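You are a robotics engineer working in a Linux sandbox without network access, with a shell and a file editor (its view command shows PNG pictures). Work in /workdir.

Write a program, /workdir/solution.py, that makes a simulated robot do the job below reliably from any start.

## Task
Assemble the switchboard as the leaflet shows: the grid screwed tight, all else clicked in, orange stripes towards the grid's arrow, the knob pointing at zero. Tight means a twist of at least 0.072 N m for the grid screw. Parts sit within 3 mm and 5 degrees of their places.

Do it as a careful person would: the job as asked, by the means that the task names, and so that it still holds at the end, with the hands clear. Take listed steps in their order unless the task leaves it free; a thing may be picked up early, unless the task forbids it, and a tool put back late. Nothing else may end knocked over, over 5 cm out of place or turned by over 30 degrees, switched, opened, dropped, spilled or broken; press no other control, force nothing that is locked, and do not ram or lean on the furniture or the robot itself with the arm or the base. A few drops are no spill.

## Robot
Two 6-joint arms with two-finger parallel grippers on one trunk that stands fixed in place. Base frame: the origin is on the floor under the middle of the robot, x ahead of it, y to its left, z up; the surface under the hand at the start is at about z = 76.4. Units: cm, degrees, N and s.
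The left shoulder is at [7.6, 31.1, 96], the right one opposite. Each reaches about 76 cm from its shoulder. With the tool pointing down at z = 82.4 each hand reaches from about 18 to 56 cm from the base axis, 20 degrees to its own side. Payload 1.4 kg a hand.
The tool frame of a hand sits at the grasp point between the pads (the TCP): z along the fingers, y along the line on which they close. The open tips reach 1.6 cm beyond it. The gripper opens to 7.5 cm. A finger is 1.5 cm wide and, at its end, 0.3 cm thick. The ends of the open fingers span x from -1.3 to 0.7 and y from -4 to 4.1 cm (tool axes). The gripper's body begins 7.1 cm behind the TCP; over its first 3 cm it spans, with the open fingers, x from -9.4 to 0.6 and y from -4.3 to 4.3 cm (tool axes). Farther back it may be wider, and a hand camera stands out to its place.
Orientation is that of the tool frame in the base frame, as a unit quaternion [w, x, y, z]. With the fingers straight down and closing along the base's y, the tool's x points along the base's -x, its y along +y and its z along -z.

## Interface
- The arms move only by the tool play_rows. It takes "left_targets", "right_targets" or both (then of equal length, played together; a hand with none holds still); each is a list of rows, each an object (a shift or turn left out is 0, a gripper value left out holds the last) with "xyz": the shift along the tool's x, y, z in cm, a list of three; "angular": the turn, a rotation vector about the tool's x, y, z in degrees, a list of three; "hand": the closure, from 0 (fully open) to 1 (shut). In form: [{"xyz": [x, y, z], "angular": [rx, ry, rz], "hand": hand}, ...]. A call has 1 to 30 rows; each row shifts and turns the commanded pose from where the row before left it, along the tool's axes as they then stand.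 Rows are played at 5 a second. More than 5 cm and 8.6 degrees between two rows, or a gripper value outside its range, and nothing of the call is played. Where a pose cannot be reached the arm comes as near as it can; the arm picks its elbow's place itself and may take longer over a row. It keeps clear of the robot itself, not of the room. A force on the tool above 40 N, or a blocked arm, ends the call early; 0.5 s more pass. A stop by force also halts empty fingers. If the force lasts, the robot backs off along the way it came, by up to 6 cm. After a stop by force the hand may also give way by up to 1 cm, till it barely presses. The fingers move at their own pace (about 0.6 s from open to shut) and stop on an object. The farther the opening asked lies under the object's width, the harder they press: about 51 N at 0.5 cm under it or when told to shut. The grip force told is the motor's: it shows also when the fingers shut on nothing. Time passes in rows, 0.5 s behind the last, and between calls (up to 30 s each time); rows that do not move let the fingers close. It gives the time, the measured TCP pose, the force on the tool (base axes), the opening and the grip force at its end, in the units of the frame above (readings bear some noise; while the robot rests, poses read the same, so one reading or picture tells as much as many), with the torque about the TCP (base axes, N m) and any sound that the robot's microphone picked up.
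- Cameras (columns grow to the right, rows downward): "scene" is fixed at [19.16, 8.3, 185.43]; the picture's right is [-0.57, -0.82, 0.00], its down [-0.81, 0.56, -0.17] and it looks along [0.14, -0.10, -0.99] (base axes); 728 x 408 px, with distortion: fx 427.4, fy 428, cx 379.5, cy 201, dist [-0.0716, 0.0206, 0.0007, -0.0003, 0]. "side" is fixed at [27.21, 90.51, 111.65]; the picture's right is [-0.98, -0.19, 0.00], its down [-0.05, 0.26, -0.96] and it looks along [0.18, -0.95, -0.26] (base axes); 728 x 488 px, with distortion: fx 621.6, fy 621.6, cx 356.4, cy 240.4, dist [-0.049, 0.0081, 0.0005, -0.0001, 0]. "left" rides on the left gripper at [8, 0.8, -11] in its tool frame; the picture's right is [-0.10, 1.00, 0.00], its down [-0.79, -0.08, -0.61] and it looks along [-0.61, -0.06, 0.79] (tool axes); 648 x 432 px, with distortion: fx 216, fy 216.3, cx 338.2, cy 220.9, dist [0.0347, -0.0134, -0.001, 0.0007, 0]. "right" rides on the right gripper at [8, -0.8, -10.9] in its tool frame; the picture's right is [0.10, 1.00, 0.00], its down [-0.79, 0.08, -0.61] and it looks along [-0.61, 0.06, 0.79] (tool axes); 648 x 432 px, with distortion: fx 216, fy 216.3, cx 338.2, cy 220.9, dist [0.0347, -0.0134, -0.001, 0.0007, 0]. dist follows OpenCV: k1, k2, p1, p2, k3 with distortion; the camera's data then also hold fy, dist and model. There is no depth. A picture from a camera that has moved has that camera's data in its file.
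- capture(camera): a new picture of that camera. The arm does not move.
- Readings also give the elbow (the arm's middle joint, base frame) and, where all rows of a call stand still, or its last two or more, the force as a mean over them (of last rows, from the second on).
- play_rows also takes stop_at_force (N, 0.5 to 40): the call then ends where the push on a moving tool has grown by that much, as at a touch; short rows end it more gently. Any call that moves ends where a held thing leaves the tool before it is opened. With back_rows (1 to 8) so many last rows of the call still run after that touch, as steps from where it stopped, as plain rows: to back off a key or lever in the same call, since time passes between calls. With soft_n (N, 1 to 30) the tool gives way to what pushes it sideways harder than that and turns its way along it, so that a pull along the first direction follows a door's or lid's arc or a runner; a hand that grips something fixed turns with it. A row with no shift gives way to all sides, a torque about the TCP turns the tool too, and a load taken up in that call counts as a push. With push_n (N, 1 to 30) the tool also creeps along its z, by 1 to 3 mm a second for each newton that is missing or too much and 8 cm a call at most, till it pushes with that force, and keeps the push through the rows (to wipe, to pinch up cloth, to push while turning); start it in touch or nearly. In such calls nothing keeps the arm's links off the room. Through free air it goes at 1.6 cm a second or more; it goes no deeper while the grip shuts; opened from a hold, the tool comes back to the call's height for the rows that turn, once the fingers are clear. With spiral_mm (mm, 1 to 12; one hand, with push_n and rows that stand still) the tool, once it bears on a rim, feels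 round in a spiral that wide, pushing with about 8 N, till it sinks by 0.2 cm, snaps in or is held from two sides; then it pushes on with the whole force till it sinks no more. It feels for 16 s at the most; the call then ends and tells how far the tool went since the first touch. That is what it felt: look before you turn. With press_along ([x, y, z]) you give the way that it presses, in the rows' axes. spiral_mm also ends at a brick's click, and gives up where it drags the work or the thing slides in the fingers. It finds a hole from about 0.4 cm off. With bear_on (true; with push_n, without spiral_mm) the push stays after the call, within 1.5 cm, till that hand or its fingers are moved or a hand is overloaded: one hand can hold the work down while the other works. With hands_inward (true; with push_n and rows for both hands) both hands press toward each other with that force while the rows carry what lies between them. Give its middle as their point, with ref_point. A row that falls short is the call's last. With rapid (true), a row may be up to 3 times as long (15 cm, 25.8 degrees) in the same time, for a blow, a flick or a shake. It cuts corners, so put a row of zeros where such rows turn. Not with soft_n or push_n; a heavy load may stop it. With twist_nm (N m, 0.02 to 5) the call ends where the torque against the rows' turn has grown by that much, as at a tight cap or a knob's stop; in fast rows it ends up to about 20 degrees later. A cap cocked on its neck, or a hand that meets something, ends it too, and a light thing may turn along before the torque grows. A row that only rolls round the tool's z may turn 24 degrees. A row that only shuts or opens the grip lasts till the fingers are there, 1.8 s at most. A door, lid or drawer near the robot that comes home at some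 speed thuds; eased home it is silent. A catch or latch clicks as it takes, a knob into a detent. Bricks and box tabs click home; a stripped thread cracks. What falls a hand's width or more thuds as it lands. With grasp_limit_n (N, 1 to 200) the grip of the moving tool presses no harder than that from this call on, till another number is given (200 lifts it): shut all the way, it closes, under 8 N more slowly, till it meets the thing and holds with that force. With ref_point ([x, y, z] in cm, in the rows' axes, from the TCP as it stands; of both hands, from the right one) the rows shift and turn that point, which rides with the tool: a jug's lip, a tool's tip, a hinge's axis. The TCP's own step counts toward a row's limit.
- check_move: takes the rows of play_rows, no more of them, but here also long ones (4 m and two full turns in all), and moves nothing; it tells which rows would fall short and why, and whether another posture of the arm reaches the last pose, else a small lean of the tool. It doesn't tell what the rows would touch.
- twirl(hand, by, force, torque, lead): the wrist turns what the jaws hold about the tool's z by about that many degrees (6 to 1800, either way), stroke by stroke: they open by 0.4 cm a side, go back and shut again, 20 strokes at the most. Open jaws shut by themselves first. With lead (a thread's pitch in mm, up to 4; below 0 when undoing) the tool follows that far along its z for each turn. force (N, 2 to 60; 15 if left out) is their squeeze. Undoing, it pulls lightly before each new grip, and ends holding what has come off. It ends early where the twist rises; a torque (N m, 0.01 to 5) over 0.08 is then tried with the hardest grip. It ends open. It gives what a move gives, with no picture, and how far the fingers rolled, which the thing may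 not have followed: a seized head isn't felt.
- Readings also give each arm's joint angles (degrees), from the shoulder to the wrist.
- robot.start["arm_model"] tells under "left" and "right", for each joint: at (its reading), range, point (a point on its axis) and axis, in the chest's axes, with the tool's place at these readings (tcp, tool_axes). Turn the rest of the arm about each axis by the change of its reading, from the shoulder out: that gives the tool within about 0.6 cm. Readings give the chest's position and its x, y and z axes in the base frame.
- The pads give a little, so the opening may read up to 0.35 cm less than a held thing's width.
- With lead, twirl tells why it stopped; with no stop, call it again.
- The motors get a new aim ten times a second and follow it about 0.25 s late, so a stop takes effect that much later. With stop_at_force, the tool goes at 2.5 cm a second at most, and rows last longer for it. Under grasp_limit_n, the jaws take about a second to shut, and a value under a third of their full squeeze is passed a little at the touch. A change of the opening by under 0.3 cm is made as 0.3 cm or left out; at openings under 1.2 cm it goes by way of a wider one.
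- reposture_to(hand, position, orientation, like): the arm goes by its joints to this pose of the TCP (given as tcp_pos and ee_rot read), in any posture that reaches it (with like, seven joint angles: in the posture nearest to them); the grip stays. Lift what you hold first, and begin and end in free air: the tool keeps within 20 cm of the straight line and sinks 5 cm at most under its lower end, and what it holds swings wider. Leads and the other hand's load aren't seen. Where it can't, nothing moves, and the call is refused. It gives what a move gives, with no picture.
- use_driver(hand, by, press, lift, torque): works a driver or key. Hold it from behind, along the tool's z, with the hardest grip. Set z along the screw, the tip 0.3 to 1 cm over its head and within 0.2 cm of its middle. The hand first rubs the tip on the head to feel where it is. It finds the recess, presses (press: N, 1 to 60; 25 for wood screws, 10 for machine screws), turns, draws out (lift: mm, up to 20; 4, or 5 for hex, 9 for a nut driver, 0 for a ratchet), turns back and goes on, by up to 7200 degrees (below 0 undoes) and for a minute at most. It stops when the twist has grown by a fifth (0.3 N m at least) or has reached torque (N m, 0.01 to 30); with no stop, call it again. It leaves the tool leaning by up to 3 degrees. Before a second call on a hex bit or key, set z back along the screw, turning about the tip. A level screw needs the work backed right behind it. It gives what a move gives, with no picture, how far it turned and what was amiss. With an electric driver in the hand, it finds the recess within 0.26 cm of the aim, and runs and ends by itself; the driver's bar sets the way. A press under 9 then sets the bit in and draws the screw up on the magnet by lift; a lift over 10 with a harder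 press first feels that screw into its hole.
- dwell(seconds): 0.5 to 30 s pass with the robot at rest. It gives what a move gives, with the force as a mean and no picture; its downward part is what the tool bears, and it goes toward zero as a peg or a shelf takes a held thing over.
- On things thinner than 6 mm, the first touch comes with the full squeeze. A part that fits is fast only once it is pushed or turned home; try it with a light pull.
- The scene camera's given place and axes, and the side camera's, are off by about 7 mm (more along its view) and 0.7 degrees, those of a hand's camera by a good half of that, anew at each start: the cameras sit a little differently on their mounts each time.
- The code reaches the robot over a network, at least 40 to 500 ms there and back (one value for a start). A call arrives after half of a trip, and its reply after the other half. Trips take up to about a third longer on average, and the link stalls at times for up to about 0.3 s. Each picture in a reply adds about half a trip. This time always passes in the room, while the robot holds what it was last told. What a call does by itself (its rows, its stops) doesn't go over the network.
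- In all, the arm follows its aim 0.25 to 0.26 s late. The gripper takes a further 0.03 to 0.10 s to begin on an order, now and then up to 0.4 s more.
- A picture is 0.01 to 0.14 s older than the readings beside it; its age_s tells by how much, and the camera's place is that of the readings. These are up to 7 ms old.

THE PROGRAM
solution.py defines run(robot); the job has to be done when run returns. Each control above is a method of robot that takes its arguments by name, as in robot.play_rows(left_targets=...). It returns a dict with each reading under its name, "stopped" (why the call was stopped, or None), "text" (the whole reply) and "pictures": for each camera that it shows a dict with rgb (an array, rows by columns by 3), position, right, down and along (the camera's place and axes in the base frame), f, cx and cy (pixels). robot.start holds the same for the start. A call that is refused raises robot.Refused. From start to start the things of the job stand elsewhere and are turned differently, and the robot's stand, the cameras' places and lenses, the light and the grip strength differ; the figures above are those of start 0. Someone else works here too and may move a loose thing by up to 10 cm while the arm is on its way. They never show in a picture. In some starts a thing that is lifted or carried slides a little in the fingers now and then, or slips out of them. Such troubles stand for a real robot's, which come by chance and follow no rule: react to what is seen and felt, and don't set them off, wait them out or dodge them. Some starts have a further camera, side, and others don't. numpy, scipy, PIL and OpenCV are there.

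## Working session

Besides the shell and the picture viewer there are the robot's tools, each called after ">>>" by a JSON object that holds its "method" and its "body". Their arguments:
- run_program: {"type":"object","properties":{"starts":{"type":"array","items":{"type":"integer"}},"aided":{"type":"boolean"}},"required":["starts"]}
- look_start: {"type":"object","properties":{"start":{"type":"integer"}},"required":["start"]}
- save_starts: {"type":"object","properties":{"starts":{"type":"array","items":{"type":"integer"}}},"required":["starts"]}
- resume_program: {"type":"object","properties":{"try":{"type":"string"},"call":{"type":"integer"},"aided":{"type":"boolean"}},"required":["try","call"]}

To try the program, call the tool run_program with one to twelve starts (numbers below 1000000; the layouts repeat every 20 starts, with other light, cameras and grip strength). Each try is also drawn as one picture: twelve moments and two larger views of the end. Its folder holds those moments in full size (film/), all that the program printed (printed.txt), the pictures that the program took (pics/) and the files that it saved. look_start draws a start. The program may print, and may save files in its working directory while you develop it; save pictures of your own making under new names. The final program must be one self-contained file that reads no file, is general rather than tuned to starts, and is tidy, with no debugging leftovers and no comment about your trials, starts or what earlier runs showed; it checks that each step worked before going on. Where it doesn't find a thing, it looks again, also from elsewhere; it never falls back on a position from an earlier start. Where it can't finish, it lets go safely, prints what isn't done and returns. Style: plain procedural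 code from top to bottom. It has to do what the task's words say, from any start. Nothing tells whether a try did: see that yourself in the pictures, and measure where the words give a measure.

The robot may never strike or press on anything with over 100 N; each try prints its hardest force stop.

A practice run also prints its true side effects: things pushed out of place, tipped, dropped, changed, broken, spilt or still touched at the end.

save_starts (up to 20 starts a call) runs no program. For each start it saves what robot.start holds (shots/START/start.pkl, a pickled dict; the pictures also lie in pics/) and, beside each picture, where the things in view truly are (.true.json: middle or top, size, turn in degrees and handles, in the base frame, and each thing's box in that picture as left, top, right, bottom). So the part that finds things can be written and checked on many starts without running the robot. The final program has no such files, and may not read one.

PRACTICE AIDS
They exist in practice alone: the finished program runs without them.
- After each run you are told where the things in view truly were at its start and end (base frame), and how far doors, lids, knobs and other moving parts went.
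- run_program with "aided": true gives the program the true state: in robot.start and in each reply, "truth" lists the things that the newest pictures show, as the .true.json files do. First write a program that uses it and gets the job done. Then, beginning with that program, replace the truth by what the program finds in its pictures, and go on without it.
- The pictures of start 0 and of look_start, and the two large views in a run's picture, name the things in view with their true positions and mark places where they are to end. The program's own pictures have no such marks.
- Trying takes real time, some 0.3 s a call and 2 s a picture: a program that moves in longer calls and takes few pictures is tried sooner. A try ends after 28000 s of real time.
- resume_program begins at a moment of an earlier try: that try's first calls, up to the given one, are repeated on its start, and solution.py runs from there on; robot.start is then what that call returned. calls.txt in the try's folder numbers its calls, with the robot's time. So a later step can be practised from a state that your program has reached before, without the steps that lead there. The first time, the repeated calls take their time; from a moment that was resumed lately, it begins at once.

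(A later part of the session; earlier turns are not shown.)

```bash
cd /workdir; cat src/k_work.py src/l_run.py
```

```text
# ---------------------------------------------------------------- taking parts and putting them home

# How high over its seat a part is when it begins to enter, and how high when it is in but not yet pressed home.
ENTRIES = dict(grid=(0.5, 0.2), screw=(0.72, 0.5), knob=(0.8, 0.45), plate=(1.9, 0.5),
               **{kind: (1.4, 1.08) for kind in sum(LOOKALIKES, ())})

# How high over its underside a part is where it is pressed to click it in.
TOPS = dict(rocker=3.0, indicator=3.1, fuse=3.13, socket=2.7, regulator=2.7, knob=1.57, plate=2.8)

# Where a part is tried, one after the other, along the hand's x and y from its seat.
TAPS = 0.13 * np.array([(0, 0, 0), (1, 0, 0), (-1, 0, 0), (0, 1, 0), (0, -1, 0), (0, 0, 0)])

# The degrees by which a joint of the wrist gives way to 1 N on a lever of 1 cm.
WRIST_GIVE = 0.047

# How often a part may fail, and after how many seconds of the job nothing is tried again.
MOST_FAILURES, PATIENCE = 6, 3000


def out_of_time():
    return world.reply["time"] > PATIENCE


def seat_of(part):
    return part.base.pose @ part.seat


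def locate(part):
    """Make sure where a loose part is and how it lies, searching for it if need be. A find that does not bear a
    closer look is a dud, and the search goes on elsewhere."""
    near, part.duds = middle_of(part), []
    found = not part.lost and inspect(part)
    while not found and len(part.duds) < 4 and not out_of_time() and seek([part], near):
        found = inspect(part)
        part.duds.append(middle_of(part))
    part.lost, part.duds = not found, []
    if not found:
        part.pose = shifted(part.pose, near - middle_of(part))
    return found


def box_share(view):
    """How many edge points of the box and its contents the picture should show, and the share of them that it does."""
    return overall(view.shares[part] for part in family(things_of("box")[0]) if part in view.shares)


def box_shows(view):
    count, share = box_share(view)
    return count >= 30 and share > 0.42


def find_box():
    box = things_of("box")[0]
    for _ in range(2):
        if seek([box], middle_of(box)) and box_shows(look_at(middle_of(box), 24)):
            return True
    lose(box)
    return False


def take(part, plan):
    """Come to the part with an eye on it, grip it and lift it. Tells whether it is held as planned."""
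    hand, planned = plan.hand, part.pose

    def aim(share):
        moved, tool = twist_between(planned, part.pose, plan.centre), part.pose @ plan.grip
        if joint_room(joints_for(hand, tool)) < 0.5 or part.kind == "screw" and norm(moved[3:]) > 10:
            tool = shifted(planned @ plan.grip, moved[:3])
        return shifted(tool, share * plan.away)

    def come(share):
        if not settle(hand, aim(share), 0.2, 2) or not sight(hand, part):
            return False
        moved = twist_between(planned, part.pose, plan.centre)
        return (norm(moved[:3]) < 0.9 and norm(moved[3:]) < (30 if part.kind == "screw" else 14)
                and (share < 1 or not plan.home or faces_right(part, world.view)))

    if not travel(hand, aim(1), plan.opening):
        return False
    if not (come(1) and come(0.35) and slide(hand, aim(0), step=0.5) and settle(hand, aim(0), 0.06, 2)):
        slide(hand, shifted(planned @ plan.grip, plan.away))
        return False
    anyhow = part.kind == "screw" and not plan.home
    for force in (6, 200) if anyhow else (200,):
        set_opening(hand, 0, grasp_limit_n=force)
    tool = tool_of(hand)
    if not (0.15 < hand.width < 1.8 if anyhow else abs(hand.width - plan.width + 0.07) < 0.35):
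        set_opening(hand, plan.opening)
        slide(hand, shifted(tool, plan.away), step=1.5)
        return False
    slip = twist_between(inv(plan.grip), inv(tool) @ part.pose, plan.centre) * (1, 0, 1, 0, 1, 0)
    set_holder(part, hand)
    part.grip, hand.held_width = nudged(plan.hold, slip, carry(plan.hold, plan.centre)), hand.width
    put(part, tool @ part.grip, (0.07, 0.03, 0.07, 0.8, 1.5, 1.0))
    slide(hand, shifted(tool, plan.away), step=0.8)
    return not let_fall(hand) and (part.kind == "screw" or sight(hand, part))


def let_go(hand, opening):
    """Open the fingers and rise; the part stays where it is."""
    if hand.held is not None:
        set_holder(hand.held, None)
    set_opening(hand, opening)
    slide(hand, shifted(tool_of(hand), 1.2 * UP), shifted(tool_of(hand), 3.5 * UP), step=1.2)


def set_down(part, plan, origin):
    """Put a held part where the plan says, or else back where it came from, and let it come to rest."""
    hand = plan.hand
    tool, rest = (origin @ plan.grip, origin) if plan.release is None else (plan.release, plan.rest)
    floor = carry(rest, part.shape.corners)[:, 2].min()
    if travel(hand, shifted(tool, 3.5 * UP)):
        look(hand)
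        lowest = carry(tool @ part.grip, part.shape.corners)[:, 2].min()
        tool = shifted(tool, max(floor - lowest + 0.04, -0.3 * (part.kind != "screw")) * UP)
        slide(hand, shifted(tool, 0.8 * UP), step=1.0)
        settle(hand, shifted(tool, 0.8 * UP), 0.15, 1)
        slide(hand, tool, step=0.4)
    elif hand.held is not None:
        press(hand, 3, 6)
    if hand.held is not None:
        let_go(hand, min(hand.held_width + 1.2, FULL_OPENING))
        put(part, rest, np.array([0.4, 0.4, 0.05, 1, 1, 5]))


def disturb(amount=0.2):
    """The work is touched and may shift."""
    box, grid = things_of("box", "grid")
    loosen(box, amount * LEVEL)
    loosen(grid, 0.05 * LEVEL * (grid.host is not None))


def press(hand, force, seconds=1.2):
    """Push lightly straight down."""
    disturb()
    play(hand, [{}] * round(5 * seconds), push_n=force, press_along=(-tool_of(hand)[2, :3]).tolist())


def bear_down(hand, clicks):
    """Push ever harder on what the hand touches till it clicks, then ease off. The soft wrist is braced against
    each push, or it would give way and shove the box aside."""
    joints, start, braced = hand.joints, tool_of(hand), 0
    for force in (10, 19, 30, 3):
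        if force > 3 and world.clicks > clicks:
            continue
        frames = arm_pose(joints - np.outer(np.linspace(braced, max(force - 4, 0), 4), WRIST_GIVE * wrist_levers(joints)))
        braced = max(force - 4, 0)
        going = play(hand, rows_along(frames) + [{}] * 3, push_n=force, press_along=(-frames[1, 2, :3]).tolist())
        for _ in range(8):
            if going and force == 30 and world.clicks == clicks and hand.force[2] < 35:
                going = play(hand, [dict(xyz=(-0.1 * frames[-1, 2, :3]).tolist())] + [{}] * 2)
        if not going:
            break
    disturb(0.25 + norm((tool_of(hand) - start)[:2, 3]))


def over_seat(part, plan, height):
    """The tool pose that holds a part so high over its seat."""
    return shifted(seat_of(part) @ plan.spin, height * UP) @ inv(part.grip)


def height_over_seat(part, plan):
    """How high a held part still is; the arm bends a little under a push, which its readings do not show."""
    return (middle_of(part) - carry(seat_of(part), part.shape.middle))[2] + 0.03 * max(plan.hand.force[2], 0)


def feel_tip(screw, plan):
    """Touch the grid beside the hole with a screw's tip, which tells how far it stands out of the fingers."""
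    hand = plan.hand
    slide(hand, shifted(tool_of(hand), screw.base.pose[:3, 0]))
    press(hand, 4)
    screw.pose = shifted(screw.pose, np.clip(ENTRIES["screw"][0] - height_over_seat(screw, plan), -0.6, 0.6) * UP)
    screw.grip = inv(tool_of(hand)) @ screw.pose
    slide(hand, shifted(tool_of(hand), 0.8 * UP))


def line_up(part, plan):
    """Bring a held part right over its seat. Tells whether both showed and the grip still allows it to go in."""
    hand, entry, box = plan.hand, ENTRIES[part.kind][0], root_host(part.base)
    aim = functools.partial(over_seat, part, plan)

    def in_sight(least=30):
        shown = not let_fall(hand) and sight(hand, part)
        if box_share(world.view)[0] >= least and not box_shows(world.view):
            lose(box)
        return shown and not box.lost

    # A large part hides its seat, so it first stands a little aside.
    aside = unit(aim(0)[:3, 0] * (1, 1, 0)) * (part.shape.radius > 6)
    outlooks = poses(aim(entry + 3)[:3, 3] - np.outer((5, 2.5, 0), aside), aim(0)[:3, :3])
    handy = (joint_room(joints_for(hand, outlooks)) > 2) & (clearance(hand, outlooks, hand.width, obstacles(), part, 3) > 0.8)
    if not travel(hand, outlooks[np.argmax(handy | [0, 0, 1])]) or not in_sight():
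        return False
    if not slide(hand, aim(entry + 2.2), aim(entry + 0.7)):
        return False
    if part.kind == "screw":
        feel_tip(part, plan)
    for index in range(4):
        if not settle(hand, aim(entry + 0.4), 0.08, 2) or not in_sight(200 if aside.any() else 30):
            return False
        miss = twist_between(part.pose, shifted(seat_of(part) @ plan.spin, (entry + 0.4) * UP))
        if norm(miss[:2]) < (0.06, 0.13, 0.15, 0)[index] and norm(miss[3:]) < (5 if part.kind == "screw" else 0.8):
            break
    lowest = aim(0.1)
    return (joint_room(joints_for(hand, lowest)) > 0 and norm(miss[:2]) < 0.25
            and clearance(hand, lowest[None], hand.width, obstacles(part))[0] > -0.15)


def lower_in(part, plan):
    """Lower a part lightly into its seat. Where it stands on the rim, lift it and try a little to each side,
    since sliding it would drag the box along. Tells whether it has entered."""
    hand, (entry, inside) = plan.hand, ENTRIES[part.kind]
    for tap in TAPS * (1.5 if part.kind == "screw" else 1) - (0.06 * (part.kind in LOOKALIKES[0] + ("screw",)), 0, 0):
        above = over_seat(part, plan, entry + 0.3 if part.kind != "plate" else 1.1)
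        above = shifted(above, turn((0, 0, yaw_of(above))) @ tap + part.base.pose[:3, :3] @ part.favour)
        if not settle(hand, above, 0.07, 3) or let_fall(hand):
            return False
        slide(hand, shifted(above, -0.45 * UP), step=0.25)
        press(hand, 4, 1.6)
        if height_over_seat(part, plan) < inside:
            return True
        inside = max(inside, min(height_over_seat(part, plan), entry + 0.3) - 0.3)
        slide(hand, shifted(tool_of(hand), 0.6 * UP))
    return False


def pressing_pose(hand, axes, place):
    """A tool pose that has the fingertips on the place, turned from these axes till the wrist is over it if it can be."""
    for share in (1, 0.75, 0.5, 0.25, 0):
        upright = turn(share * turn_vector(turn_onto(-axes @ (4.4, 0, 21), UP))) @ axes
        tool = pose(place - upright @ (0.08 + np.clip(-8 * upright[2, 0], -0.52, 0.52), 0, 1.62), upright)
        tools = np.array([shifted(tool, 0.5 * UP), shifted(tool, 3.5 * UP)])
        if (joint_room(joints_for(hand, tools)) > 5).all() and (clearance(hand, tools, 1.4, obstacles()) > 0.1).all():
            break
    return tool


def click_in(part, hand):
    """Press with the fingertips on a part that stands in its seat, in its middle and then to either side;
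    tells whether it has clicked."""
    clicks, axes, opening = world.clicks, tool_of(hand)[:3, :3], 1.4 * (part.kind == "regulator")
    along = np.array({"knob": (0.4, 0, 0), "plate": (0, 3.5, 0), "regulator": (0.8, 0, 0)}.get(part.kind, (1.1, 0, 0)))
    for side in (0, 1, -1):
        if not (box_shows(look(hand)) or find_box()):
            return False
        above = shifted(pressing_pose(hand, axes, carry(seat_of(part), side * along + TOPS[part.kind] * UP)),
                        (max(ENTRIES[part.kind][1], 0.8) + 0.2) * UP)
        if norm(tool_of(hand)[:3, 3] - above[:3, 3]) > 7 and not travel(hand, shifted(above, 2 * UP)):
            return False
        set_opening(hand, opening, grasp_limit_n=200)
        slide(hand, shifted(above, UP), above, step=1.5)
        settle(hand, above, 0.1, 2)
        press(hand, 4, 1.6)
        bear_down(hand, clicks)
        slide(hand, shifted(tool_of(hand), 1.2 * UP), shifted(tool_of(hand), 3 * UP), step=1.2)
        if world.clicks > clicks:
            return True
    return False


def off_seat(part):
    """Look from two sides how a part lies that was let go in its seat: its distance from there, and its turn."""
    put(part, seat_of(part), (0.3, 0.3, 0.3, 3, 3, 1.5))
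    views = []
    for _ in range(2):
        views.append(look_at(middle_of(part), 15 + part.shape.radius, views))
    miss = twist_between(seat_of(part), part.pose, part.shape.middle)
    return (norm(miss[:3]), norm(miss[3:])) if all(part not in view.missed for view in views) else (np.inf, np.inf)


def stand_up(screw, plan):
    """A screw that went in aslant may be jammed and jump out when it is let go: take back half its lean under
    a light push. Its tip is drawn back a little meanwhile, since the push has bent it forward."""
    tool, swing = tool_of(plan.hand), turn_vector(turn_onto(plan.spin[:3, 2], UP)) / 2
    if norm(swing) > 2.5:
        upright = nudged(tool, np.r_[0, 0, 0, seat_of(screw)[:3, :3] @ swing], screw.pose[:3, 3] - 1.3 * UP)
        slide(plan.hand, upright, swing=1.4, push_n=4, press_along=(-tool[2, :3]).tolist())
        press(plan.hand, 4, 0.6)


def make_fast(part, plan, clicks):
    """Let go of a part that has entered its seat, and press it home if it is of a kind that clicks. A narrow module
    tips easily and the knob turns, so these are first pressed while the fingers keep them straight. A part that has
    wedged is squeezed straight and pressed again; pulling it out would lift the box. Tells whether it is home."""
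    hand, grip, opening = plan.hand, inv(part.grip), loose_opening(plan.width)
    if part.kind in LOOKALIKES[0] + ("knob",):
        bear_down(hand, clicks)
    if part.kind == "screw":
        stand_up(part, plan)
    height = np.clip(height_over_seat(part, plan), 0, 1)
    let_go(hand, opening)
    part.host, part.seat = part.base, part.seat @ flat(0, 0, 0, yaw_of(plan.spin))
    put(part, shifted(seat_of(part), height * UP), UNSEATED)
    for _ in range(3):
        if part.kind == "screw" or part.kind in TOPS and (world.clicks > clicks or click_in(part, hand)):
            break
        distance, angle = off_seat(part)
        if part.kind == "grid" and distance < 0.25 and angle < 1.6:
            break
        if part.kind == "grid" or distance > 1.2 or angle > 15 or not box_shows(look(hand)):
            return False
        tool = shifted(seat_of(part), max(middle_of(part)[2] - carry(seat_of(part), part.shape.middle)[2], 0) * UP) @ grip
        if not (travel(hand, shifted(tool, 3 * UP), opening + 0.5) and slide(hand, tool, step=0.7) and settle(hand, tool)):
            return False
        set_opening(hand, 0, grasp_limit_n=200)
        press(hand, 4)
        bear_down(hand, clicks)
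        let_go(hand, opening)
    else:
        world.undone.append("the %s stands in its seat but was not heard to click" % part.kind)
    put(part, seat_of(part), SEATED)
    return True


def put_home(part, plan):
    """Seat a held part and let go of it; tells whether it sits there."""
    hand, box, clicks = plan.hand, root_host(part.base), world.clicks
    for _ in range(3):
        if box.lost and not find_box():
            return False
        if line_up(part, plan):
            if lower_in(part, plan):
                return make_fast(part, plan, clicks)
            slide(hand, shifted(tool_of(hand), 2 * UP), step=0.8)
        elif not box.lost:
            return False
        if let_fall(hand) or hand.held is None:
            return False
        loosen(part, (0.1, 0.02, 0.1, 1, 4, 1))
    return False


def fit_part(part):
    """Get a part into its seat, by way of other places where it lies awkwardly or is out of reach."""
    failures = 0
    for attempt in range(11):
        if part.base.lost and not find_box() or not locate(part):
            failures += 3
        else:
            plan, origin = plan_move(part, seat_of(part), 0.5 * failures, max(attempt - failures - 1, 0)), part.pose
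            taken = plan is not None and take(part, plan)
            if taken and plan.home and put_home(part, plan):
                return True
            part.host = None
            failures += not taken or plan.home
            if part.holder is not None:
                set_down(part, plan, origin)
        if failures > MOST_FAILURES or failures and out_of_time():
            break
    return False


# ---------------------------------------------------------------- turning the screws

# Kinds of stroke: degrees a row, degrees in all, newtons of bearing down, and the twist (N m) that ends it.
RUNNING, FIRM, PROOF = (8, 360, 5, 0.12), (2.5, 45, 9, 0.17), (2.5, 25, 9, 0.12)


def screw_grip(place, yaw, pitch):
    """The tool pose that has the fingertips round a screw's head, just over the grid."""
    return pointing(place + 0.05 * UP, yaw, pitch) @ flat(-0.1 - pitch / 45, 0, -1.62) @ flat(0, 0, -pitch / 130)


def best_stroke(place):
    """The hand, its pitch and the yaws from and to which it can turn the screw farthest in one go."""
    yaws, offers = np.arange(200.0, -200, -5), []
    for hand, pitch in itertools.product(world.hands, (0, 7, 14, 21)):
        tools = screw_grip(place, yaws + yaw_towards(hand, place), pitch)
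        joints = joints_for(hand, tools)
        free = (joint_room(joints) > 3) & (np.abs(joints[:, 5]) < 108) & (np.abs(yaws) < 150)
        free &= clearance(hand, tools, 2.2, obstacles(*things_of("screw"))) > -0.05
        first, last = np.flatnonzero(np.diff(free)).reshape(-1, 2).T
        offers += [(5 * (b - a) - 1.5 * abs(pitch - 7) - 10 * hand.parked - norm(place - hand.shoulder[:3, 3]), hand, pitch,
                    *(yaws[[a + 1, b]] + yaw_towards(hand, place))) for a, b in zip(first, last) if b - a > 8]
    return max(offers, key=lambda offer: offer[0], default=None)


def yaw_towards(hand, place):
    return np.degrees(np.arctan2(*(place - hand.shoulder[:3, 3])[1::-1]))


def turn_stroke(screw, hand, pitch, first, last, stroke, home):
    """Grip the head, bear down on it so that the box stays put, and turn it; then let go and turn back.
    Tells whether the twist rose as far as the stroke asks, or None if the head was not there."""
    step, reach, force, twist = stroke
    yaws = np.arange(first, max(last, first - reach) - 0.01, -step)
    for depth in (0, 0.15):
        settle(hand, screw_grip(mouth_of(screw) - depth * UP, first, pitch), 0.07, 3)
        set_opening(hand, 0, grasp_limit_n=200)
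        if 0.5 < hand.width < 1.1:
            break
        set_opening(hand, 2.2)
    stiff, turned = None, 0
    if hand.width < 1.1:
        press(hand, force, 0.6)
        start, mouth = tool_of(hand), mouth_of(screw)
        tools = screw_grip(np.linspace(mouth, home if stroke is RUNNING else mouth, len(yaws)), yaws, pitch)
        tools[:, 2, 3] = start[2, 3]
        slide(hand, *tools[1:], swing=8.4, push_n=force, press_along=(-start[2, :3]).tolist(), twist_nm=twist)
        stiff, turned = "torque grew" in world.stop, (yaw_of(start) - yaw_of(tool_of(hand)) + 20) % 360 - 20
        screw.turned += turned
        set_opening(hand, 2.2)
    yaws = np.linspace(first - turned, first, 2 + int(abs(turned) / 8))
    slide(hand, shifted(tool_of(hand), UP), *screw_grip(mouth_of(screw) + UP, yaws, pitch)[1:], swing=8.4)
    return stiff


def mouth_of(screw):
    return carry(seat_of(screw), (0, 0, ENTRIES["screw"][0]))


def run_in(screw):
    """Turn the screw with the fingertips till it seats, pull it up firmly, and prove that it then resists.
    Tells whether it does, or None if it was not to be found."""
    home, offer, stroke = mouth_of(screw), best_stroke(mouth_of(screw)), RUNNING
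    if offer is None:
        return False
    _, hand, pitch, first, last = offer
    if not travel(hand, screw_grip(home + 3 * UP, first, pitch), 2.2):
        return False
    for _ in range(9 + int(7 * 360 / (first - last))):
        loosen(root_host(screw), 0.2 * LEVEL)
        stiff = turn_stroke(screw, hand, pitch, first, last, stroke, home) if box_shows(look(hand)) else None
        if stiff is None or stiff and stroke is PROOF:
            return stiff
        stroke = PROOF if stroke is FIRM else FIRM if stiff and screw.turned > 4.5 * 360 else RUNNING
    return False


def tighten(screw):
    """Tells whether the screw has been pulled tight. One that is not in its hole is fetched again."""
    screw.turned = 0
    for attempt in range(5):
        tight = (attempt == 0 or find_box()) and run_in(screw)
        if tight:
            return True
        if out_of_time():
            break
        if tight is None and attempt % 2:
            screw.host, screw.lost, screw.turned = None, True, 0
            if not fit_part(screw):
                break
    return False


# ---------------------------------------------------------------- the job

def lay_out_seats():
    """Note for each part what it goes into and where, as the leaflet shows, and which side it favours so as to
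    miss its neighbour. Returns the parts in the order of the steps."""
    box, grid, plate, knob, regulator = (things_of(kind)[0] for kind in ("box", "grid", "plate", "knob", "regulator"))
    rockers = sorted(things_of("rocker"), key=lambda part: norm(middle_of(part) - middle_of(box)))
    screws = things_of("screw")
    seats = [(grid, box, (0, 0, 3.1)), (screws[0], grid, (0, 7.8, -0.2)), (screws[1], grid, (0, -7.8, -0.2))]
    seats += [(part, grid, (3.9, y, -0.88)) for part, y in zip(rockers, (5.2, 2.6, 0, -2.6))]
    seats += [(things_of(kind)[0], grid, (x, y, -0.88)) for kind, x, y in (
        ("fuse", -3.9, 0), ("indicator", 3.9, -5.2), ("socket", -3.9, 3.9), ("regulator", -3.9, -3.9))]
    seats += [(knob, regulator, (0, 0, 2.8)), (plate, grid, (0, 0, -0.07))]
    for part, base, place in seats:
        part.base, part.seat, part.favour = base, flat(*place), np.array([0.05 * (part is plate), 0, 0])
        if base is grid and place[0] > 0 and part is not rockers[0]:
            part.favour[1] = -0.05
    return [seat[0] for seat in seats]


def assemble():
    """Does the leaflet's steps in their order. Returns what is left undone, or None."""
    if not get_ready():
        return "anything: the board with the box was not found"
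    board, screws = world.things[0], things_of("screw")
    seek([thing for thing in world.things if thing.lost and thing.kind != "screw"])
    seek(screws, carry(board.pose, (15.5, -7, 0)))
    parts = lay_out_seats()
    for part in parts:
        if not fit_part(part):
            return "the %s and all steps after it" % part.kind
        if part is screws[1] and not all(tighten(screw) for screw in screws):
            return "the tightening of the screws and all steps after it"
    plate = parts[-1]
    return None if plate in look_at(middle_of(plate), 24).seen else "the plate does not show in its place"


def clear_hands():
    """Set down whatever is still held, and take both hands away from the work."""
    for hand in world.hands:
        if hand.held is not None:
            press(hand, 3, 6)
            let_go(hand, min(hand.held_width + 1.2, FULL_OPENING))
        if not hand.parked:
            park(hand)


def run(robot):
    meet_robot(robot)
    try:
        undone = assemble()
    except Exception as error:
        undone = "the step at hand and all after it (%r)" % error
    clear_hands()
    undone = world.undone + [undone] * bool(undone)
    print("Not done: " + "; ".join(undone) if undone else "The switchboard is assembled.")
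```

```bash
cd /workdir; grep -l "other arm" runs/*/log.txt | while read f; do echo $f $(grep -c "other arm" $f) $(grep "other arm" $f | head -1 | cut -c1-150); done | tail -30; grep -h "said:" runs/049_*/log.txt | sed 's/^c[0-9]* //; s/[0-9.]\+/N/g' | cut -c1-170 | sort | uniq -c | sort -rn | head -20; grep -n "SHELF" src/*.py | head
```

```text
runs/036_start0/log.txt 1 1291 c700 said: left hand out of reach, approached as far as the arm can: row 18 (row 18: the arm would meet the other arm; short by 0.6 cm and
runs/049_start50/log.txt 159 1157 c639 said: left hand out of reach, approached as far as the arm can: row 25 (row 25: the arm would meet the other arm; short by 1.6 cm and
    129  N cN      said: right hand out of reach, approached as far as the arm can: row N (row N: the arm would meet the other arm; short by N cm and N degrees)
     21  N cN      said: left hand out of reach, approached as far as the arm can: row N (row N: the arm would meet the other arm; short by N cm and N degrees)
     18  N cN      said: right hand out of reach, approached as far as the arm can: row N (row N: the arm would meet the robot's body; short by N cm and N degrees)
      6  N cN said: right hand out of reach, approached as far as the arm can: row N (row N: the arm would meet the other arm; short by N cm and N degrees)
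      2  N cN      said: stopped in row N (right hand): the force on the tool passed its limit at N N (the readings are from after the stop) (hand on the other arm)
      2  N cN        said: left hand out of reach, approached as far as the arm can: row N (row N: joint N at its end (N is at the shoulder); short by N cm and N degrees)
      1  N cN     said: right hand out of reach, approached as far as the arm can: row N (row N: the arm would meet the other arm; short by N cm and N degrees)
      1  N cN      said: stopped in row N (right hand): the held thing left the tool
      1  N cN      said: stopped in row N (left hand): the force on the tool passed its limit at N N (the readings are from after the stop)
      1   N cN    said: right hand out of reach, approached as far as the arm can: row N (row N: joint N at its end (N is at the shoulder); short by N cm and N degrees)
src/e_track.py:8:SHELF = Record(shape=solid(block(-15, 17.2, -45, 45, 79.7, 87, "other")), pose=np.eye(4))
src/e_track.py:150:    bodies = hand_bodies(hand) + [Record(shape=SHELF.shape, pose=flat(0.8, 0, 0))]
src/e_track.py:161:    return things + [TABLE, SHELF] + [Record(shape=SURROUNDINGS, pose=board.pose) for board in world.things[:1]]
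src/h_find.py:454:    height_at = relief([body for body in bodies if body is not SHELF], seed,
src/j_plan.py:158:    least = min(0.9, gaps(corners, [SHELF]).min() - 0.12)
src/j_plan.py:159:    ways = [way for way in ways if min(gaps(corners + shift, [SHELF]).min() for shift in (way / 3, way, way + 3 * UP)) > least]
```

```bash
cd /workdir; L=40 ./sec 049 58 socket | cut -c1-260 | head -60; echo; L=40 ./sec 049 59 indicator | cut -c1-260 | head -60
```

```text
c749 FIT socket
c751 afresh regulator [0.14 0.08 -0. -0.01 0.02 0.37] 76/0.84
c753 inspect True socket[20.6, -32.0, 78.3] yaw -91 tilt 13 TRUE d[-0.14 0.02 0.1] yaw -91 tilt 13
c753 plan right HOME cost 1.0 tilt 13 hold 0 w4.6 open 6.2 pad [0.1 1.08] lean 0 away [0. 0. 3.5]
c754 said: right hand out of reach, approached as far as the arm can: row 2 (row 2: the arm would meet the robot's body; short by 1.1 cm and 7.0 degrees)
c755 said: right hand out of reach, approached as far as the arm can: row 1 (row 1: the arm would meet the robot's body; short by 1.2 cm and 7.0 degrees)
c756 said: right hand out of reach, approached as far as the arm can: row 1 (row 1: the arm would meet the robot's body; short by 1.2 cm and 7.0 degrees)
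c756 travel FAILED right
c756 take False w 6.19 g 0.1 moved [0. 0. 0. 0. 0. 0.] TRUE d[-0.14 0.02 0.1] yaw -91 tilt 13
c760 inspect True socket[20.6, -32.0, 78.3] yaw -91 tilt 13 TRUE d[-0.15 0.08 0.09] yaw -91 tilt 13
c760 plan right HOME cost 1.4 tilt 13 hold 0 w4.6 open 6.2 pad [0.1 1.08] lean 0 away [0. 0. 3.5]
c761 said: right hand out of reach, approached as far as the arm can: row 13 (row 13: the arm would meet the robot's body; short by 1.7 cm and 0.0 degrees)
c762 said: right hand out of reach, approached as far as the arm can: row 1 (row 1: the arm would meet the robot's body; short by 4.3 cm and 1.0 degrees)
c763 said: right hand out of reach, approached as far as the arm can: row 1 (row 1: the arm would meet the robot's body; short by 4.3 cm and 1.0 degrees)
c763 travel FAILED right
c763 take False w 6.19 g 0.1 moved [0. 0. 0. 0. 0. 0.] TRUE d[-0.15 0.08 0.09] yaw -91 tilt 13
c767 inspect True socket[20.6, -32.0, 78.3] yaw -91 tilt 13 TRUE d[-0.15 0.08 0.09] yaw -91 tilt 13
c767 plan right HOME cost 1.8 tilt 13 hold 0 w4.6 open 6.2 pad [0.1 1.08] lean 0 away [0. 0. 3.5]
c768 said: right hand out of reach, approached as far as the arm can: row 13 (row 13: the arm would meet the robot's body; short by 1.7 cm and 0.0 degrees)
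c769 said: right hand out of reach, approached as far as the arm can: row 1 (row 1: the arm would meet the robot's body; short by 4.2 cm and 1.0 degrees)
c770 said: right hand out of reach, approached as far as the arm can: row 1 (row 1: the arm would meet the robot's body; short by 4.3 cm and 1.0 degrees)
c770 travel FAILED right
c770 take False w 6.19 g 0.1 moved [0. 0. 0. 0. 0. 0.] TRUE d[-0.15 0.08 0.09] yaw -91 tilt 13
c774 inspect True socket[20.6, -32.0, 78.3] yaw -91 tilt 13 TRUE d[-0.16 0.09 0.09] yaw -91 tilt 13
c774 plan right HOME cost 1.1 tilt 13 hold 0 w4.6 open 6.2 pad [0.1 1.08] lean 0 away [0. 0. 3.5]
c775 said: right hand out of reach, approached as far as the arm can: row 13 (row 13: the arm would meet the robot's body; short by 1.7 cm and 0.0 degrees)
c776 said: right hand out of reach, approached as far as the arm can: row 1 (row 1: the arm would meet the robot's body; short by 4.2 cm and 1.0 degrees)
c777 said: right hand out of reach, approached as far as the arm can: row 1 (row 1: the arm would meet the robot's body; short by 4.3 cm and 1.0 degrees)
c777 travel FAILED right
c777 take False w 6.19 g 0.1 moved [0. 0. 0. 0. 0. 0.] TRUE d[-0.16 0.09 0.09] yaw -91 tilt 13
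c781 inspect True socket[20.6, -32.0, 78.3] yaw -91 tilt 13 TRUE d[-0.16 0.1 0.1] yaw -91 tilt 13
c781 plan right HOME cost 1.3 tilt 13 hold 0 w4.6 open 6.2 pad [0.1 1.08] lean 0 away [0. 0. 3.5]
c782 said: right hand out of reach, approached as far as the arm can: row 13 (row 13: the arm would meet the robot's body; short by 1.6 cm and 0.0 degrees)
c783 said: right hand out of reach, approached as far as the arm can: row 1 (row 1: the arm would meet the robot's body; short by 4.3 cm and 1.0 degrees)
c784 said: right hand out of reach, approached as far as the arm can: row 1 (row 1: the arm would meet the robot's body; short by 4.2 cm and 1.0 degrees)
c784 travel FAILED right
c784 take False w 6.19 g 0.1 moved [0. 0. 0. 0. 0. 0.] TRUE d[-0.16 0.1 0.1] yaw -91 tilt 13
c788 inspect True socket[20.6, -32.0, 78.3] yaw -91 tilt 13 TRUE d[-0.16 0.1 0.09] yaw -91 tilt 13
c788 plan right HOME cost 2.9 tilt 13 hold 0 w4.6 open 6.2 pad [0.1 1.08] lean 0 away [0. 0. 3.5]
c789 said: right hand out of reach, approached as far as the arm can: row 13 (row 13: the arm would meet the robot's body; short by 1.7 cm and 0.0 degrees)

c590 FIT indicator
c594 inspect True indicator[18.5, -22.3, 77.8] yaw -98 tilt 175 TRUE d[0.05 -0.06 0.19] yaw -98 tilt 180
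c594 plan right stage cost 22.3 tilt 11 hold 174 w4.6 open 6.2 pad [0.1 1.08] lean 0 away [0.64 0. 3.44] rest [28.61 -16.5 80.34] 180
c596 sight FAILED indicator (np.int64(0), np.float64(0.0))
c597 take False w 6.19 g 0.1 moved [0. 0. 0. 0. -0. -0.] TRUE d[0.1 -0.04 0.19] yaw -98 tilt 180
c601 inspect True indicator[18.5, -22.5, 77.8] yaw -99 tilt 176 TRUE d[0.11 0.05 0.19] yaw -97 tilt 180
c601 plan right stage cost 22.6 tilt 10 hold 174 w4.6 open 6.2 pad [0.1 1.08] lean 0 away [0.58 0.04 3.45] rest [28.61 -16.5 80.34] 180
c603 sight FAILED indicator (np.int64(0), np.float64(0.0))
c604 take False w 6.19 g 0.0 moved [0. 0. 0. -0. -0. -0.] TRUE d[0.1 0.05 0.19] yaw -98 tilt 180
c608 inspect True indicator[18.6, -22.5, 77.8] yaw -98 tilt 177 TRUE d[0.04 0.03 0.18] yaw -97 tilt 180
c608 plan right stage cost 22.4 tilt 8 hold 174 w4.6 open 6.2 pad [0.1 1.08] lean 0 away [0.49 0.06 3.46] rest [28.61 -16.5 80.34] 180
c610 sight FAILED indicator (np.int64(0), np.float64(0.0))
c611 take False w 6.19 g 0.0 moved [-0. 0. 0. -0. -0. 0.] TRUE d[0.04 0.05 0.18] yaw -97 tilt 180
c615 inspect True indicator[18.5, -22.5, 77.8] yaw -99 tilt 176 TRUE d[0.08 0.03 0.14] yaw -97 tilt 180
c615 plan right stage cost 22.8 tilt 22 hold 162 w4.6 open 6.2 pad [-0.3 1.08] lean 0 away [1.29 -0.04 3.25] rest [28.61 -16.5 80.34] 180
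c619 sight FAILED indicator (np.int64(3), np.float64(1.0))
c620 take False w 6.19 g 0.0 moved [-0.01 0. -0. 0.22 -0.18 0.61] TRUE d[0.1 0.04 0.13] yaw -97 tilt 180
c624 inspect True indicator[18.5, -22.5, 77.7] yaw -98 tilt 173 TRUE d[0.18 0.02 0.22] yaw -97 tilt 180
c624 plan right stage cost 23.4 tilt 17 hold 168 w4.6 open 6.2 pad [0.15 1.35] lean 0 away [0.98 0.22 3.35] rest [28.61 -16.5 80.34] 180
c628 sight FAILED indicator (np.int64(0), np.float64(0.0))
c629 take False w 6.19 g 0.0 moved [0.01 -0.04 0. 0.34 -0.03 -1.15] TRUE d[0.13 0.09 0.22] yaw -97 tilt 180
c633 inspect True indicator[18.5, -22.5, 77.6] yaw -98 tilt 171 TRUE d[0.29 0.12 0.35] yaw -97 tilt 180
c633 plan right stage cost 23.2 tilt 9 hold 180 w4.6 open 5.5 pad [0.33 1.42] lean 0 away [3.96 -0.57 1.5] rest [28.61 -16.5 80.34] 180
c635 sight FAILED indicator (np.int64(0), np.float64(0.0))
c636 take False w 5.51 g 0.0 moved [-0. 0. 0. 0. 0. 0.] TRUE d[0.25 0.13 0.35] yaw -97 tilt 180
c636 FIT indicator -> False cpu 131
```

```bash
cd /workdir; cat src/i_look.py; sed -n 1,20p src/e_track.py; sed -n 135,175p src/e_track.py
```

```text
# ---------------------------------------------------------------- looking at things, and looking for them

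LEVEL = np.array([1, 1, 0.1, 0.3, 0.3, 6])
SLIDE = np.array([0.8, 0.8, 0, 0, 0, 4])
SEATED = np.array([0.05, 0.05, 0.03, 0.3, 0.3, 0.5])
UNSEATED = np.array([0.12, 0.12, 0.25, 2, 2, 0.8])
SLIP = np.array([0.8, 0.04, 0.5, 1.5, 7, 1.5])
LOOKALIKES = (("rocker", "indicator", "fuse"), ("socket", "regulator"))
OVERVIEW = ((0, 4), (-2, 27), (-12, -8), (-8, -28), (8, -18))


def things_of(*kinds):
    return [thing for thing in world.things if thing.kind in kinds]


def find_board(views):
    """The pose of the rectangle of the board's size that is the most wood-coloured against its surroundings."""
    x, y = np.meshgrid(np.arange(-5, 95, 0.5), np.arange(-75, 75, 0.5), indexing="ij")
    points, yellows, counts = np.stack([x, y, np.full_like(x, BOARD_Z)], -1), 0, 0.2
    for view in views:
        colour, rays = np.log(sample(view.rgb, project(view, points)) + 6), points - view.pose[:3, 3]
        shown, yellow = in_picture(view, carry(inv(view.pose), points)), colour[..., 1] - colour[..., 2]
        if len(views) > 1:
            unhidden = cast(view.robot, view.pose[:3, 3], rays.reshape(-1, 3))[0] > 1
            shown &= (unit(rays)[..., 2] < -0.4) & unhidden.reshape(x.shape)
        cloth = np.percentile(yellow[shown], 25) if len(views) == 1 else TONES[2 * PAINT["cloth"], 2]
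        yellows, counts = yellows + shown * (np.clip(yellow - cloth, 0, 0.24) - 0.12), counts + shown
    x_near, y_near = np.meshgrid(*[np.arange(-46, 46.1, 0.5)] * 2, indexing="ij")
    best = []
    for yaw in np.arange(-20, 20.1, 0.5):
        along = np.stack([x_near, y_near], -1) @ turn((0, 0, yaw))[:2, :2]
        out = (np.abs(along) - SHAPES["board"].high[:2]).max(-1)
        mask = np.clip(-out, -0.5, 0.5) * np.where(out > -3, out < 2.5, 0.15)
        score = cv2.filter2D(np.float32(yellows / counts), -1, np.float32(mask), borderType=cv2.BORDER_CONSTANT)
        best.append((score.max(), x.ravel()[score.argmax()], y.ravel()[score.argmax()], BOARD_Z, yaw))
    score, *place = max(best)
    return flat(*place) if score > 25 else None


def found_share(view, group):
    """Fit a group of things to the picture: for each the count of edge points and the share of them that was found."""
    return dict(zip(group, zip(*fit_things(view, group)))) if group else {}


def overall(shares):
    count, share = np.reshape(list(shares), (-1, 2)).T
    return count.sum(), count @ share / max(count.sum(), 1)


def fit_afresh(view, group):
    """Fit a group that shows poorly, as it is and as if it had slid more and more, and keep the best, or none.
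    In the fingers a part slides sooner than it tips."""
    memory, outcomes, root = remember(), [], group[0]
    for slack in (0, 0.4, 1, 2.4)[:3 + (root.holder is not None)]:
        restore(memory)
        if root.holder is None:
            loosen(root, slack * (SLIDE if root.kind in ("board", "box") else 0.8 * LEVEL))
        else:
            loosen(root, SLIP * np.repeat((min(slack, 1), slack ** 2 / 6), 3))
        for part in group[1:]:
            loosen(part, 0.12 * slack * LEVEL)
        shares = found_share(view, group)
        outcomes.append((overall(shares.values())[1] - 0.13 * np.sqrt(slack), shares, remember()))
        if outcomes[-1][0] > 0.66:
            break
    score, shares, state = max(outcomes, key=lambda outcome: outcome[0])
    restore(state if score > 0.42 else memory)
    return shares if score > 0.42 else {thing: (count, 0) for thing, (count, _) in shares.items()}


def agreement(view, groups):
    """The mean share of edges found, over the groups at rest that show well; None unless there are several."""
    counts = [overall(view.shares[thing] for thing in group) for group in groups if group[0].holder is None]
    shares = [share for count, share in counts if count >= 30]
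    return np.mean(shares) if len(shares) > 1 else None


def doubt_arm(view, groups, memory):
    """Where most things show off their places at once, try whether the arm's error has been misjudged instead.

    Returns the state from before the picture, with more doubt of the arm if that explains the picture."""
    before, shares, after = agreement(view, groups), view.shares, remember()
    view.all_off = before is not None and before < 0.5
    for slack in (0.25, 0.6) if view.all_off else ():
        restore(memory)
        world.doubt[view.hand.slot, view.hand.slot] += np.diag((slack * ERROR_DOUBT) ** 2)
        doubtful, view.shares = remember(), found_share(view, list(shares))
        if (agreement(view, groups) or 0) > max(0.6, before + 0.2):
            return doubtful
    restore(after)
    view.shares = shares
    return memory


def refine(view, ignore=()):
    """Refine all poses by a picture. view.seen and view.missed list what showed as it should, and what did not."""
    things = [thing for thing in scenery(ignore)[:-3]
              if thing.holder in (None, view.hand) and thing.kind not in ("driver", "screw")]
    groups = [[thing for thing in family(root) if thing in things] for root in things if root.host is None]
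    for root, *_ in groups:
        loosen(root, 0.015 * LEVEL if root.holder is None else 0.06 * SLIP)
    memory, view.shares = remember(), found_share(view, things)
    memory = doubt_arm(view, groups, memory)
    counts = [overall(view.shares[thing] for thing in group) for group in groups]
    poor = [(count, group) for group, (count, share) in zip(groups, counts) if count >= 8 and share < 0.64
            or any(view.shares[thing][0] > 150 and view.shares[thing][1] < 0.6 for thing in group)]
    if poor:
        restore(memory)
        view.shares.update(found_share(view, [thing for thing in things if not any(thing in group for _, group in poor)]))
    for count, group in sorted(poor, key=lambda each: -each[0]):
        if count >= 45 or group[0].holder is not None:
            view.shares.update(fit_afresh(view, group))
    view.seen = [thing for thing, (count, share) in view.shares.items() if count >= 8 and share > 0.38]
    view.missed = [thing for thing, (count, share) in view.shares.items() if count >= 30 and share <= 0.38]


def look(hand, ignore=()):
    """Take a picture and refine by it. If all seems off, the arm may still have been settling: look once more."""
    view = take_view(hand)
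    memory = remember()
    refine(view, ignore)
    if view.all_off:
        restore(memory)
        play(hand, [{}] * 3)
        view = take_view(hand)
        refine(view, ignore)
    return view


def look_at(point, distance, earlier=(), ignore=()):
    """Bring a camera to where it sees the point, unlike the earlier views if it can, and look."""
    lines, offers = [unit(point - view.pose[:3, 3]) for view in earlier], []
    for hand in world.hands:
        cost, tool = viewpoint(hand, point, distance, lines)
        cost += 0.8 * hand.parked + norm(point - hand.shoulder[:3, 3]) / 12 + 5 * (hand.held is not None)
        offers.append((cost, hand, tool))
    _, hand, tool = min(offers, key=lambda offer: offer[0])
    if tool is not None:
        travel(hand, tool, None if hand.held else FULL_OPENING)
    view = look(hand, ignore)
    balance(view)
    return view


def whole(thing):
    """A thing and all that sits in it, as one body."""
    parts = family(thing)
    shape = thing.shape if len(parts) == 1 else solid(*[
        piece(carry(inv(thing.pose) @ part.pose, each.corners), list(PAINTS)[each.paint])
        for part in parts for each in part.shape.pieces])
    return Record(kind=thing.kind, shape=shape, thing=thing)


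def take_find(thing, offer):
    """Box and plate look the same either way round; they count as facing the way they did."""
    flip = thing.kind in ("box", "plate") and offer.pose[:3, 0] @ thing.pose[:3, 0] < 0
    put(thing, offer.pose @ flat(0, 0, 0, 180 * flip), 0.7 * pose_doubts(offer))
    if thing.kind == "driver":
        thing.shape = offer.shape = DRIVER_WITH_BERTH


def find_in(views, things):
    """Search the pictures for those of the things that are lost, the large ones first."""
    fineness = dict(tones=[STEEL]) if things[0].kind == "screw" else dict(stride=2)
    evidences = [evidence(view, scenery(), **fineness) for view in views]
    for kinds in (["box"], ["grid"], ["plate"], ["driver"], sum(LOOKALIKES, ()), ["knob"], ["screw"]):
        wanted = [whole(thing) for thing in things if thing.lost and thing.kind in kinds]
        if wanted:
            seeds = [seed for seed in seeds_of(wanted, evidences, len(wanted) + 7)
                     if all(norm(seed[:2] - dud[:2]) > wanted[0].shape.radius for dud in wanted[0].thing.duds)]
            for body, offer in search(wanted, evidences, scenery(), seeds):
                take_find(body.thing, offer)
                explain(evidences, offer)
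    return not any(thing.lost and thing.kind != "driver" for thing in things)


def lose(thing):
    for part in family(thing):
        part.lost = True


def seek(things, near=None):
    """Look for things: round a point first, then all over the board, then from close by."""
    board, tiny = world.things[0], things[0].kind == "screw"
    for thing in things:
        lose(thing)
    tours = [([carry(board.pose, (*spot, 0)) for spot in OVERVIEW], 29)] * (not tiny)
    tours += [([carry(board.pose, (x, y, 0)) for y in ys], 20)
              for x, ys in ((14, (10, -6, -22)), (-2, (-30, -14, 2)), (-16, (2, -16, -34)), (6, (20, 34)), (-14, (34, 18)))]
    if near is not None:
        tours = [([near, near], 18 if tiny else 26)] * 2 + tours
    earlier = []
    for points, distance in tours:
        for point in points:
            earlier.append(look_at(point, distance, earlier if point is near else ()))
        if find_in(earlier[-max(len(points), 4):], things):
            return True
    return False


def inspect(thing):
    """Look at a loose thing closely from two sides and settle how it lies. Tells whether it is there."""
    views, middle, body = [], middle_of(thing), whole(thing)
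    for _ in range(2):
        views.append(look_at(middle, 14 + body.shape.radius, views, ignore=family(thing)))
    others, stride = scenery(family(thing)), 1 + (body.shape.radius > 6)
    evidences = [evidence(view, others, window_round(view, middle, body.shape.radius + 2.5), stride) for view in views]
    rivals = [Record(kind=kind, shape=SHAPES[kind]) for kinds in LOOKALIKES if thing.kind in kinds for kind in kinds]
    seeds = [seed for seed in seeds_of([body], evidences, 3 * (thing.kind == "screw")) if norm((seed - middle)[:2]) < 2.8]
    seed = min(seeds, key=lambda seed: norm(seed - middle), default=middle)
    offers = offers_at(seed, rivals or [body], evidences, others, [thing])
    best = max((offer for offer in offers if offer.kind == thing.kind), key=worth, default=None)
    rival = max(offers, key=lambda offer: offer.total * (1 if offer.kind == thing.kind else 0.93), default=None)
    if rival is not None and rival.kind != thing.kind:
        # Two modules have been taken for each other.
        loose = [other for other in things_of(rival.kind) if other.host is None]
        if len(loose) == 1 and rival.share > 0.6:
            take_find(loose[0], rival)
        return False
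    if best is None or best.share < 0.45 and best.total < 1.5 * best.covered:
        return False
    take_find(thing, best)
    return True


def sight(hand, part):
    """Look from where the hand is and refine the poses; tells whether the part shows about where it was thought."""
    world.view = view = look(hand)
    if part.kind != "screw":
        return part in view.seen
    balance(view)
    found = refit_screw(part, view)
    hidden, held = found.covered < 30, part.holder is not None
    if found.share > (0.65 if held else 0.5) and not hidden:
        part.pose, part.grip = found.pose, inv(tool_of(hand)) @ found.pose
    return found.share > 0.25 or hidden or held


def faces_right(part, view):
    """Whether the picture shows the part's markings where they are thought to be, rather than on another side."""
    balance(view)
    evidences = [evidence(view, scenery([part]), window_round(view, middle_of(part), part.shape.radius + 1))]
    totals = [exact_support(Record(shape=part.shape, pose=part.pose @ flat(0, 0, 0, yaw)), evidences)[0]
              for yaw in (0, *(range(20, 341, 20) if part.kind == "knob" else [180]))]
    return part.kind not in VARIANTS or totals[0] > max(totals[1:]) - 10


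def learn_arm(hand, point):
    """Learn how a hand's camera sits, and from pictures of the box near the point how its arm is off."""
    board, box = world.things[:2]
    views = []
    for distance in (25, 22, 24, 20, 26, 23):
        _, tool = viewpoint(hand, point, distance, [unit(point - view.pose[:3, 3]) for view in views])
        if tool is None or not travel(hand, tool, FULL_OPENING):
            continue
        hand.calibrated = hand.calibrated or calibrate_camera(hand)
        if box.lost:
            view = take_view(hand)
            balance(view)
            if find_in([view], [box]):
                put(box, flat(*box.pose[:2, 3], BOARD_Z, yaw_of(box.pose)), (2.5, 2.5, 0.02, 0.05, 0.05, 4))
                fit_things(view, [box])
        views.append(look(hand, [board]))
        if sum(box in view.seen for view in views) >= 3 and hand.calibrated:
            return True
    return False


def get_ready():
    """Find the board and the box, and get to know both arms. Tells whether that has worked."""
    for hand in world.hands:
        park(hand)
    frame = find_board([make_view(world.robot.capture(camera="scene")["pictures"]["scene"])])
    for hand in world.hands:
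        if frame is None:
            travel(hand, pointing((42, 0.3 * hand.shoulder[1, 3], 112), 0, -15), FULL_OPENING)
            frame = find_board([take_view(hand)])
    if frame is None:
        return False
    board, point = add_thing("board", frame, np.zeros(6)), carry(frame, (-5, 0, 0))
    for kind in ("box", "grid", "plate", "driver", "knob", "screw", "screw") + 3 * ("rocker",) + sum(LOOKALIKES, ()):
        add_thing(kind, frame, np.zeros(6)).lost = True
    for hand in sorted(world.hands, key=lambda hand: norm(hand.shoulder[:3, 3] - point)):
        if not learn_arm(hand, point) and not (find_box() and learn_arm(hand, middle_of(world.things[1]))):
            return False
    frame = find_board([look_at(carry(frame, (0, y, 0)), 29, ignore=[board]) for y in (-27, 0, 27)])
    put(board, board.pose if frame is None else frame, (0.6, 0.6, 0.01, 0.03, 0.03, 0.6))
    return True


# ---------------------------------------------------------------- keeping track of the arms' errors and the parts
# One Kalman filter holds both arms' errors and a twist for each thing. Every picture refines them together.

world = Record(robot=None, reply=None, hands=[], things=[], clicks=0, undone=[], doubt=np.zeros((0, 0)))
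TABLE = Record(shape=SHAPES["table"], pose=flat(0, 0, TABLE_Z))
SHELF = Record(shape=solid(block(-15, 17.2, -45, 45, 79.7, 87, "other")), pose=np.eye(4))


class Thing(Record):
    """A record that equals only itself."""
    __eq__, __ne__, __hash__ = object.__eq__, object.__ne__, object.__hash__


def new_slot(doubts):
    size = len(world.doubt)
    world.doubt = np.pad(world.doubt, (0, len(doubts)))
    world.doubt[size:, size:] = np.diag(np.square(doubts))
    return slice(size, len(world.doubt))


def root_of(covariance):
    values, vectors = np.linalg.eigh(covariance)
    return vectors * np.sqrt(np.maximum(values, 0))


def hand_bodies(hand):
    tool = tool_of(hand)
    return [Record(shape=PALM, pose=tool)] + [Record(shape=finger, pose=tool @ flat(0, side * hand.width / 2, 0))
                                              for finger, side in zip(FINGERS, (1, -1))]


def robot_bodies(hand):
    """What of the robot may stand before this hand's camera."""
    bodies = hand_bodies(hand) + [Record(shape=SHELF.shape, pose=flat(0.8, 0, 0))]
    for arm in world.hands:
        joints = arm.shoulder[:3, 3] + np.vstack([np.zeros(3), arm_links(arm.joints)])
        links = [(joints[0], joints[1]), (joints[1], joints[2])] + [(joints[2], tool_of(arm)[:3, 3])] * (arm is not hand)
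        bodies += [Record(shape=LINK, pose=pose(start, turn_onto(UP, end - start))) for start, end in links]
    return bodies


def scenery(but=()):
    """All that is known to lie or stand about."""
    things = [thing for thing in world.things if not thing.lost and thing not in but]
    return things + [TABLE, SHELF] + [Record(shape=SURROUNDINGS, pose=board.pose) for board in world.things[:1]]


def measure_marks(view, bodies, marks, reach):
    """For edge points: what the picture shows across them, and how they move with all that the filter holds."""
    tools = {hand.name: tool_slopes(hand) for hand in world.hands if hand is view.hand or hand.held is not None}
    local, spots, across = place_marks(view, bodies, marks)
    tool = tool_of(view.hand)
    camera = lever(view.pose[:3, 3] - tool[:3, 3]) @ tools[view.hand.name]
    camera[:, view.hand.slot][:, MOUNT] = both_axes(tool)
    slopes = -mark_slopes(view, local, across, view.pose[:3, 3]) @ camera
    for index, body in enumerate(bodies):
        mine = marks.body == index
        slopes[mine] += mark_slopes(view, local[mine], across[mine], middle_of(body)) @ thing_slopes(body, tools)
    return edge_responses(view, spots, across, marks.step, reach) + (slopes,)
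```

```bash
cd /workdir; L=40 X=1 ./sec 049 59 indicator | cut -c1-200 | head -30; cat sec; ls runs/049_start59 | head -40; ls runs/049_start58/*.state
```

```text
#!/bin/bash
# sec RUN START KIND [k]: the log of the k-th fit of that kind, without plain looks
awk -v K="$3" -v N="${4:-1}" '($0 ~ "FIT "K"$" || (K=="tighten" && $0 ~ /TIGHTEN$/)){n++} n==N{print} n==N && ($0 ~ "FIT "K" ->" || $0 ~ /TIGHTEN ->/){exit}' /workdir/runs/$1_start$2/log.txt | grep -v -E "^ *[0-9]+ c[0-9]+ +\. p[0-9]+ [lr] *([a-z]{3}:[0-9]+/(0.[6-9]|1.0) *)?$" | grep -v "${X:-xxxx}" | sed -E 's/ +/ /g; s/\[ /[/g; s/ \]/]/g; s/^ //' | cut -d' ' -f2- | cut -c1-${W:-170} | head -${L:-30}
133screw.state
167tighten.state
271tighten.state
387rocker.state
438rocker.state
467rocker.state
497rocker.state
51grid.state
540fuse.state
590indicator.state
636socket.state
700regulator.state
734knob.state
765plate.state
80screw.state
calls.txt
film
film.png
log.txt
p006.pk
p007.pk
p008.pk
p012.pk
p013.pk
p014.pk
p015.pk
p016.pk
p017.pk
p018.pk
p019.pk
p020.pk
p021.pk
p022.pk
p023.pk
p024.pk
p025.pk
p026.pk
p027.pk
p028.pk
p029.pk
runs/049_start58/124screw.state
runs/049_start58/149screw.state
runs/049_start58/175tighten.state
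runs/049_start58/289tighten.state
runs/049_start58/399rocker.state
runs/049_start58/432rocker.state
runs/049_start58/500rocker.state
runs/049_start58/52grid.state
runs/049_start58/586rocker.state
runs/049_start58/628fuse.state
runs/049_start58/677indicator.state
runs/049_start58/749socket.state
runs/049_start58/791regulator.state
runs/049_start58/858knob.state
runs/049_start58/887plate.state
runs/049_start58/ready.state
```

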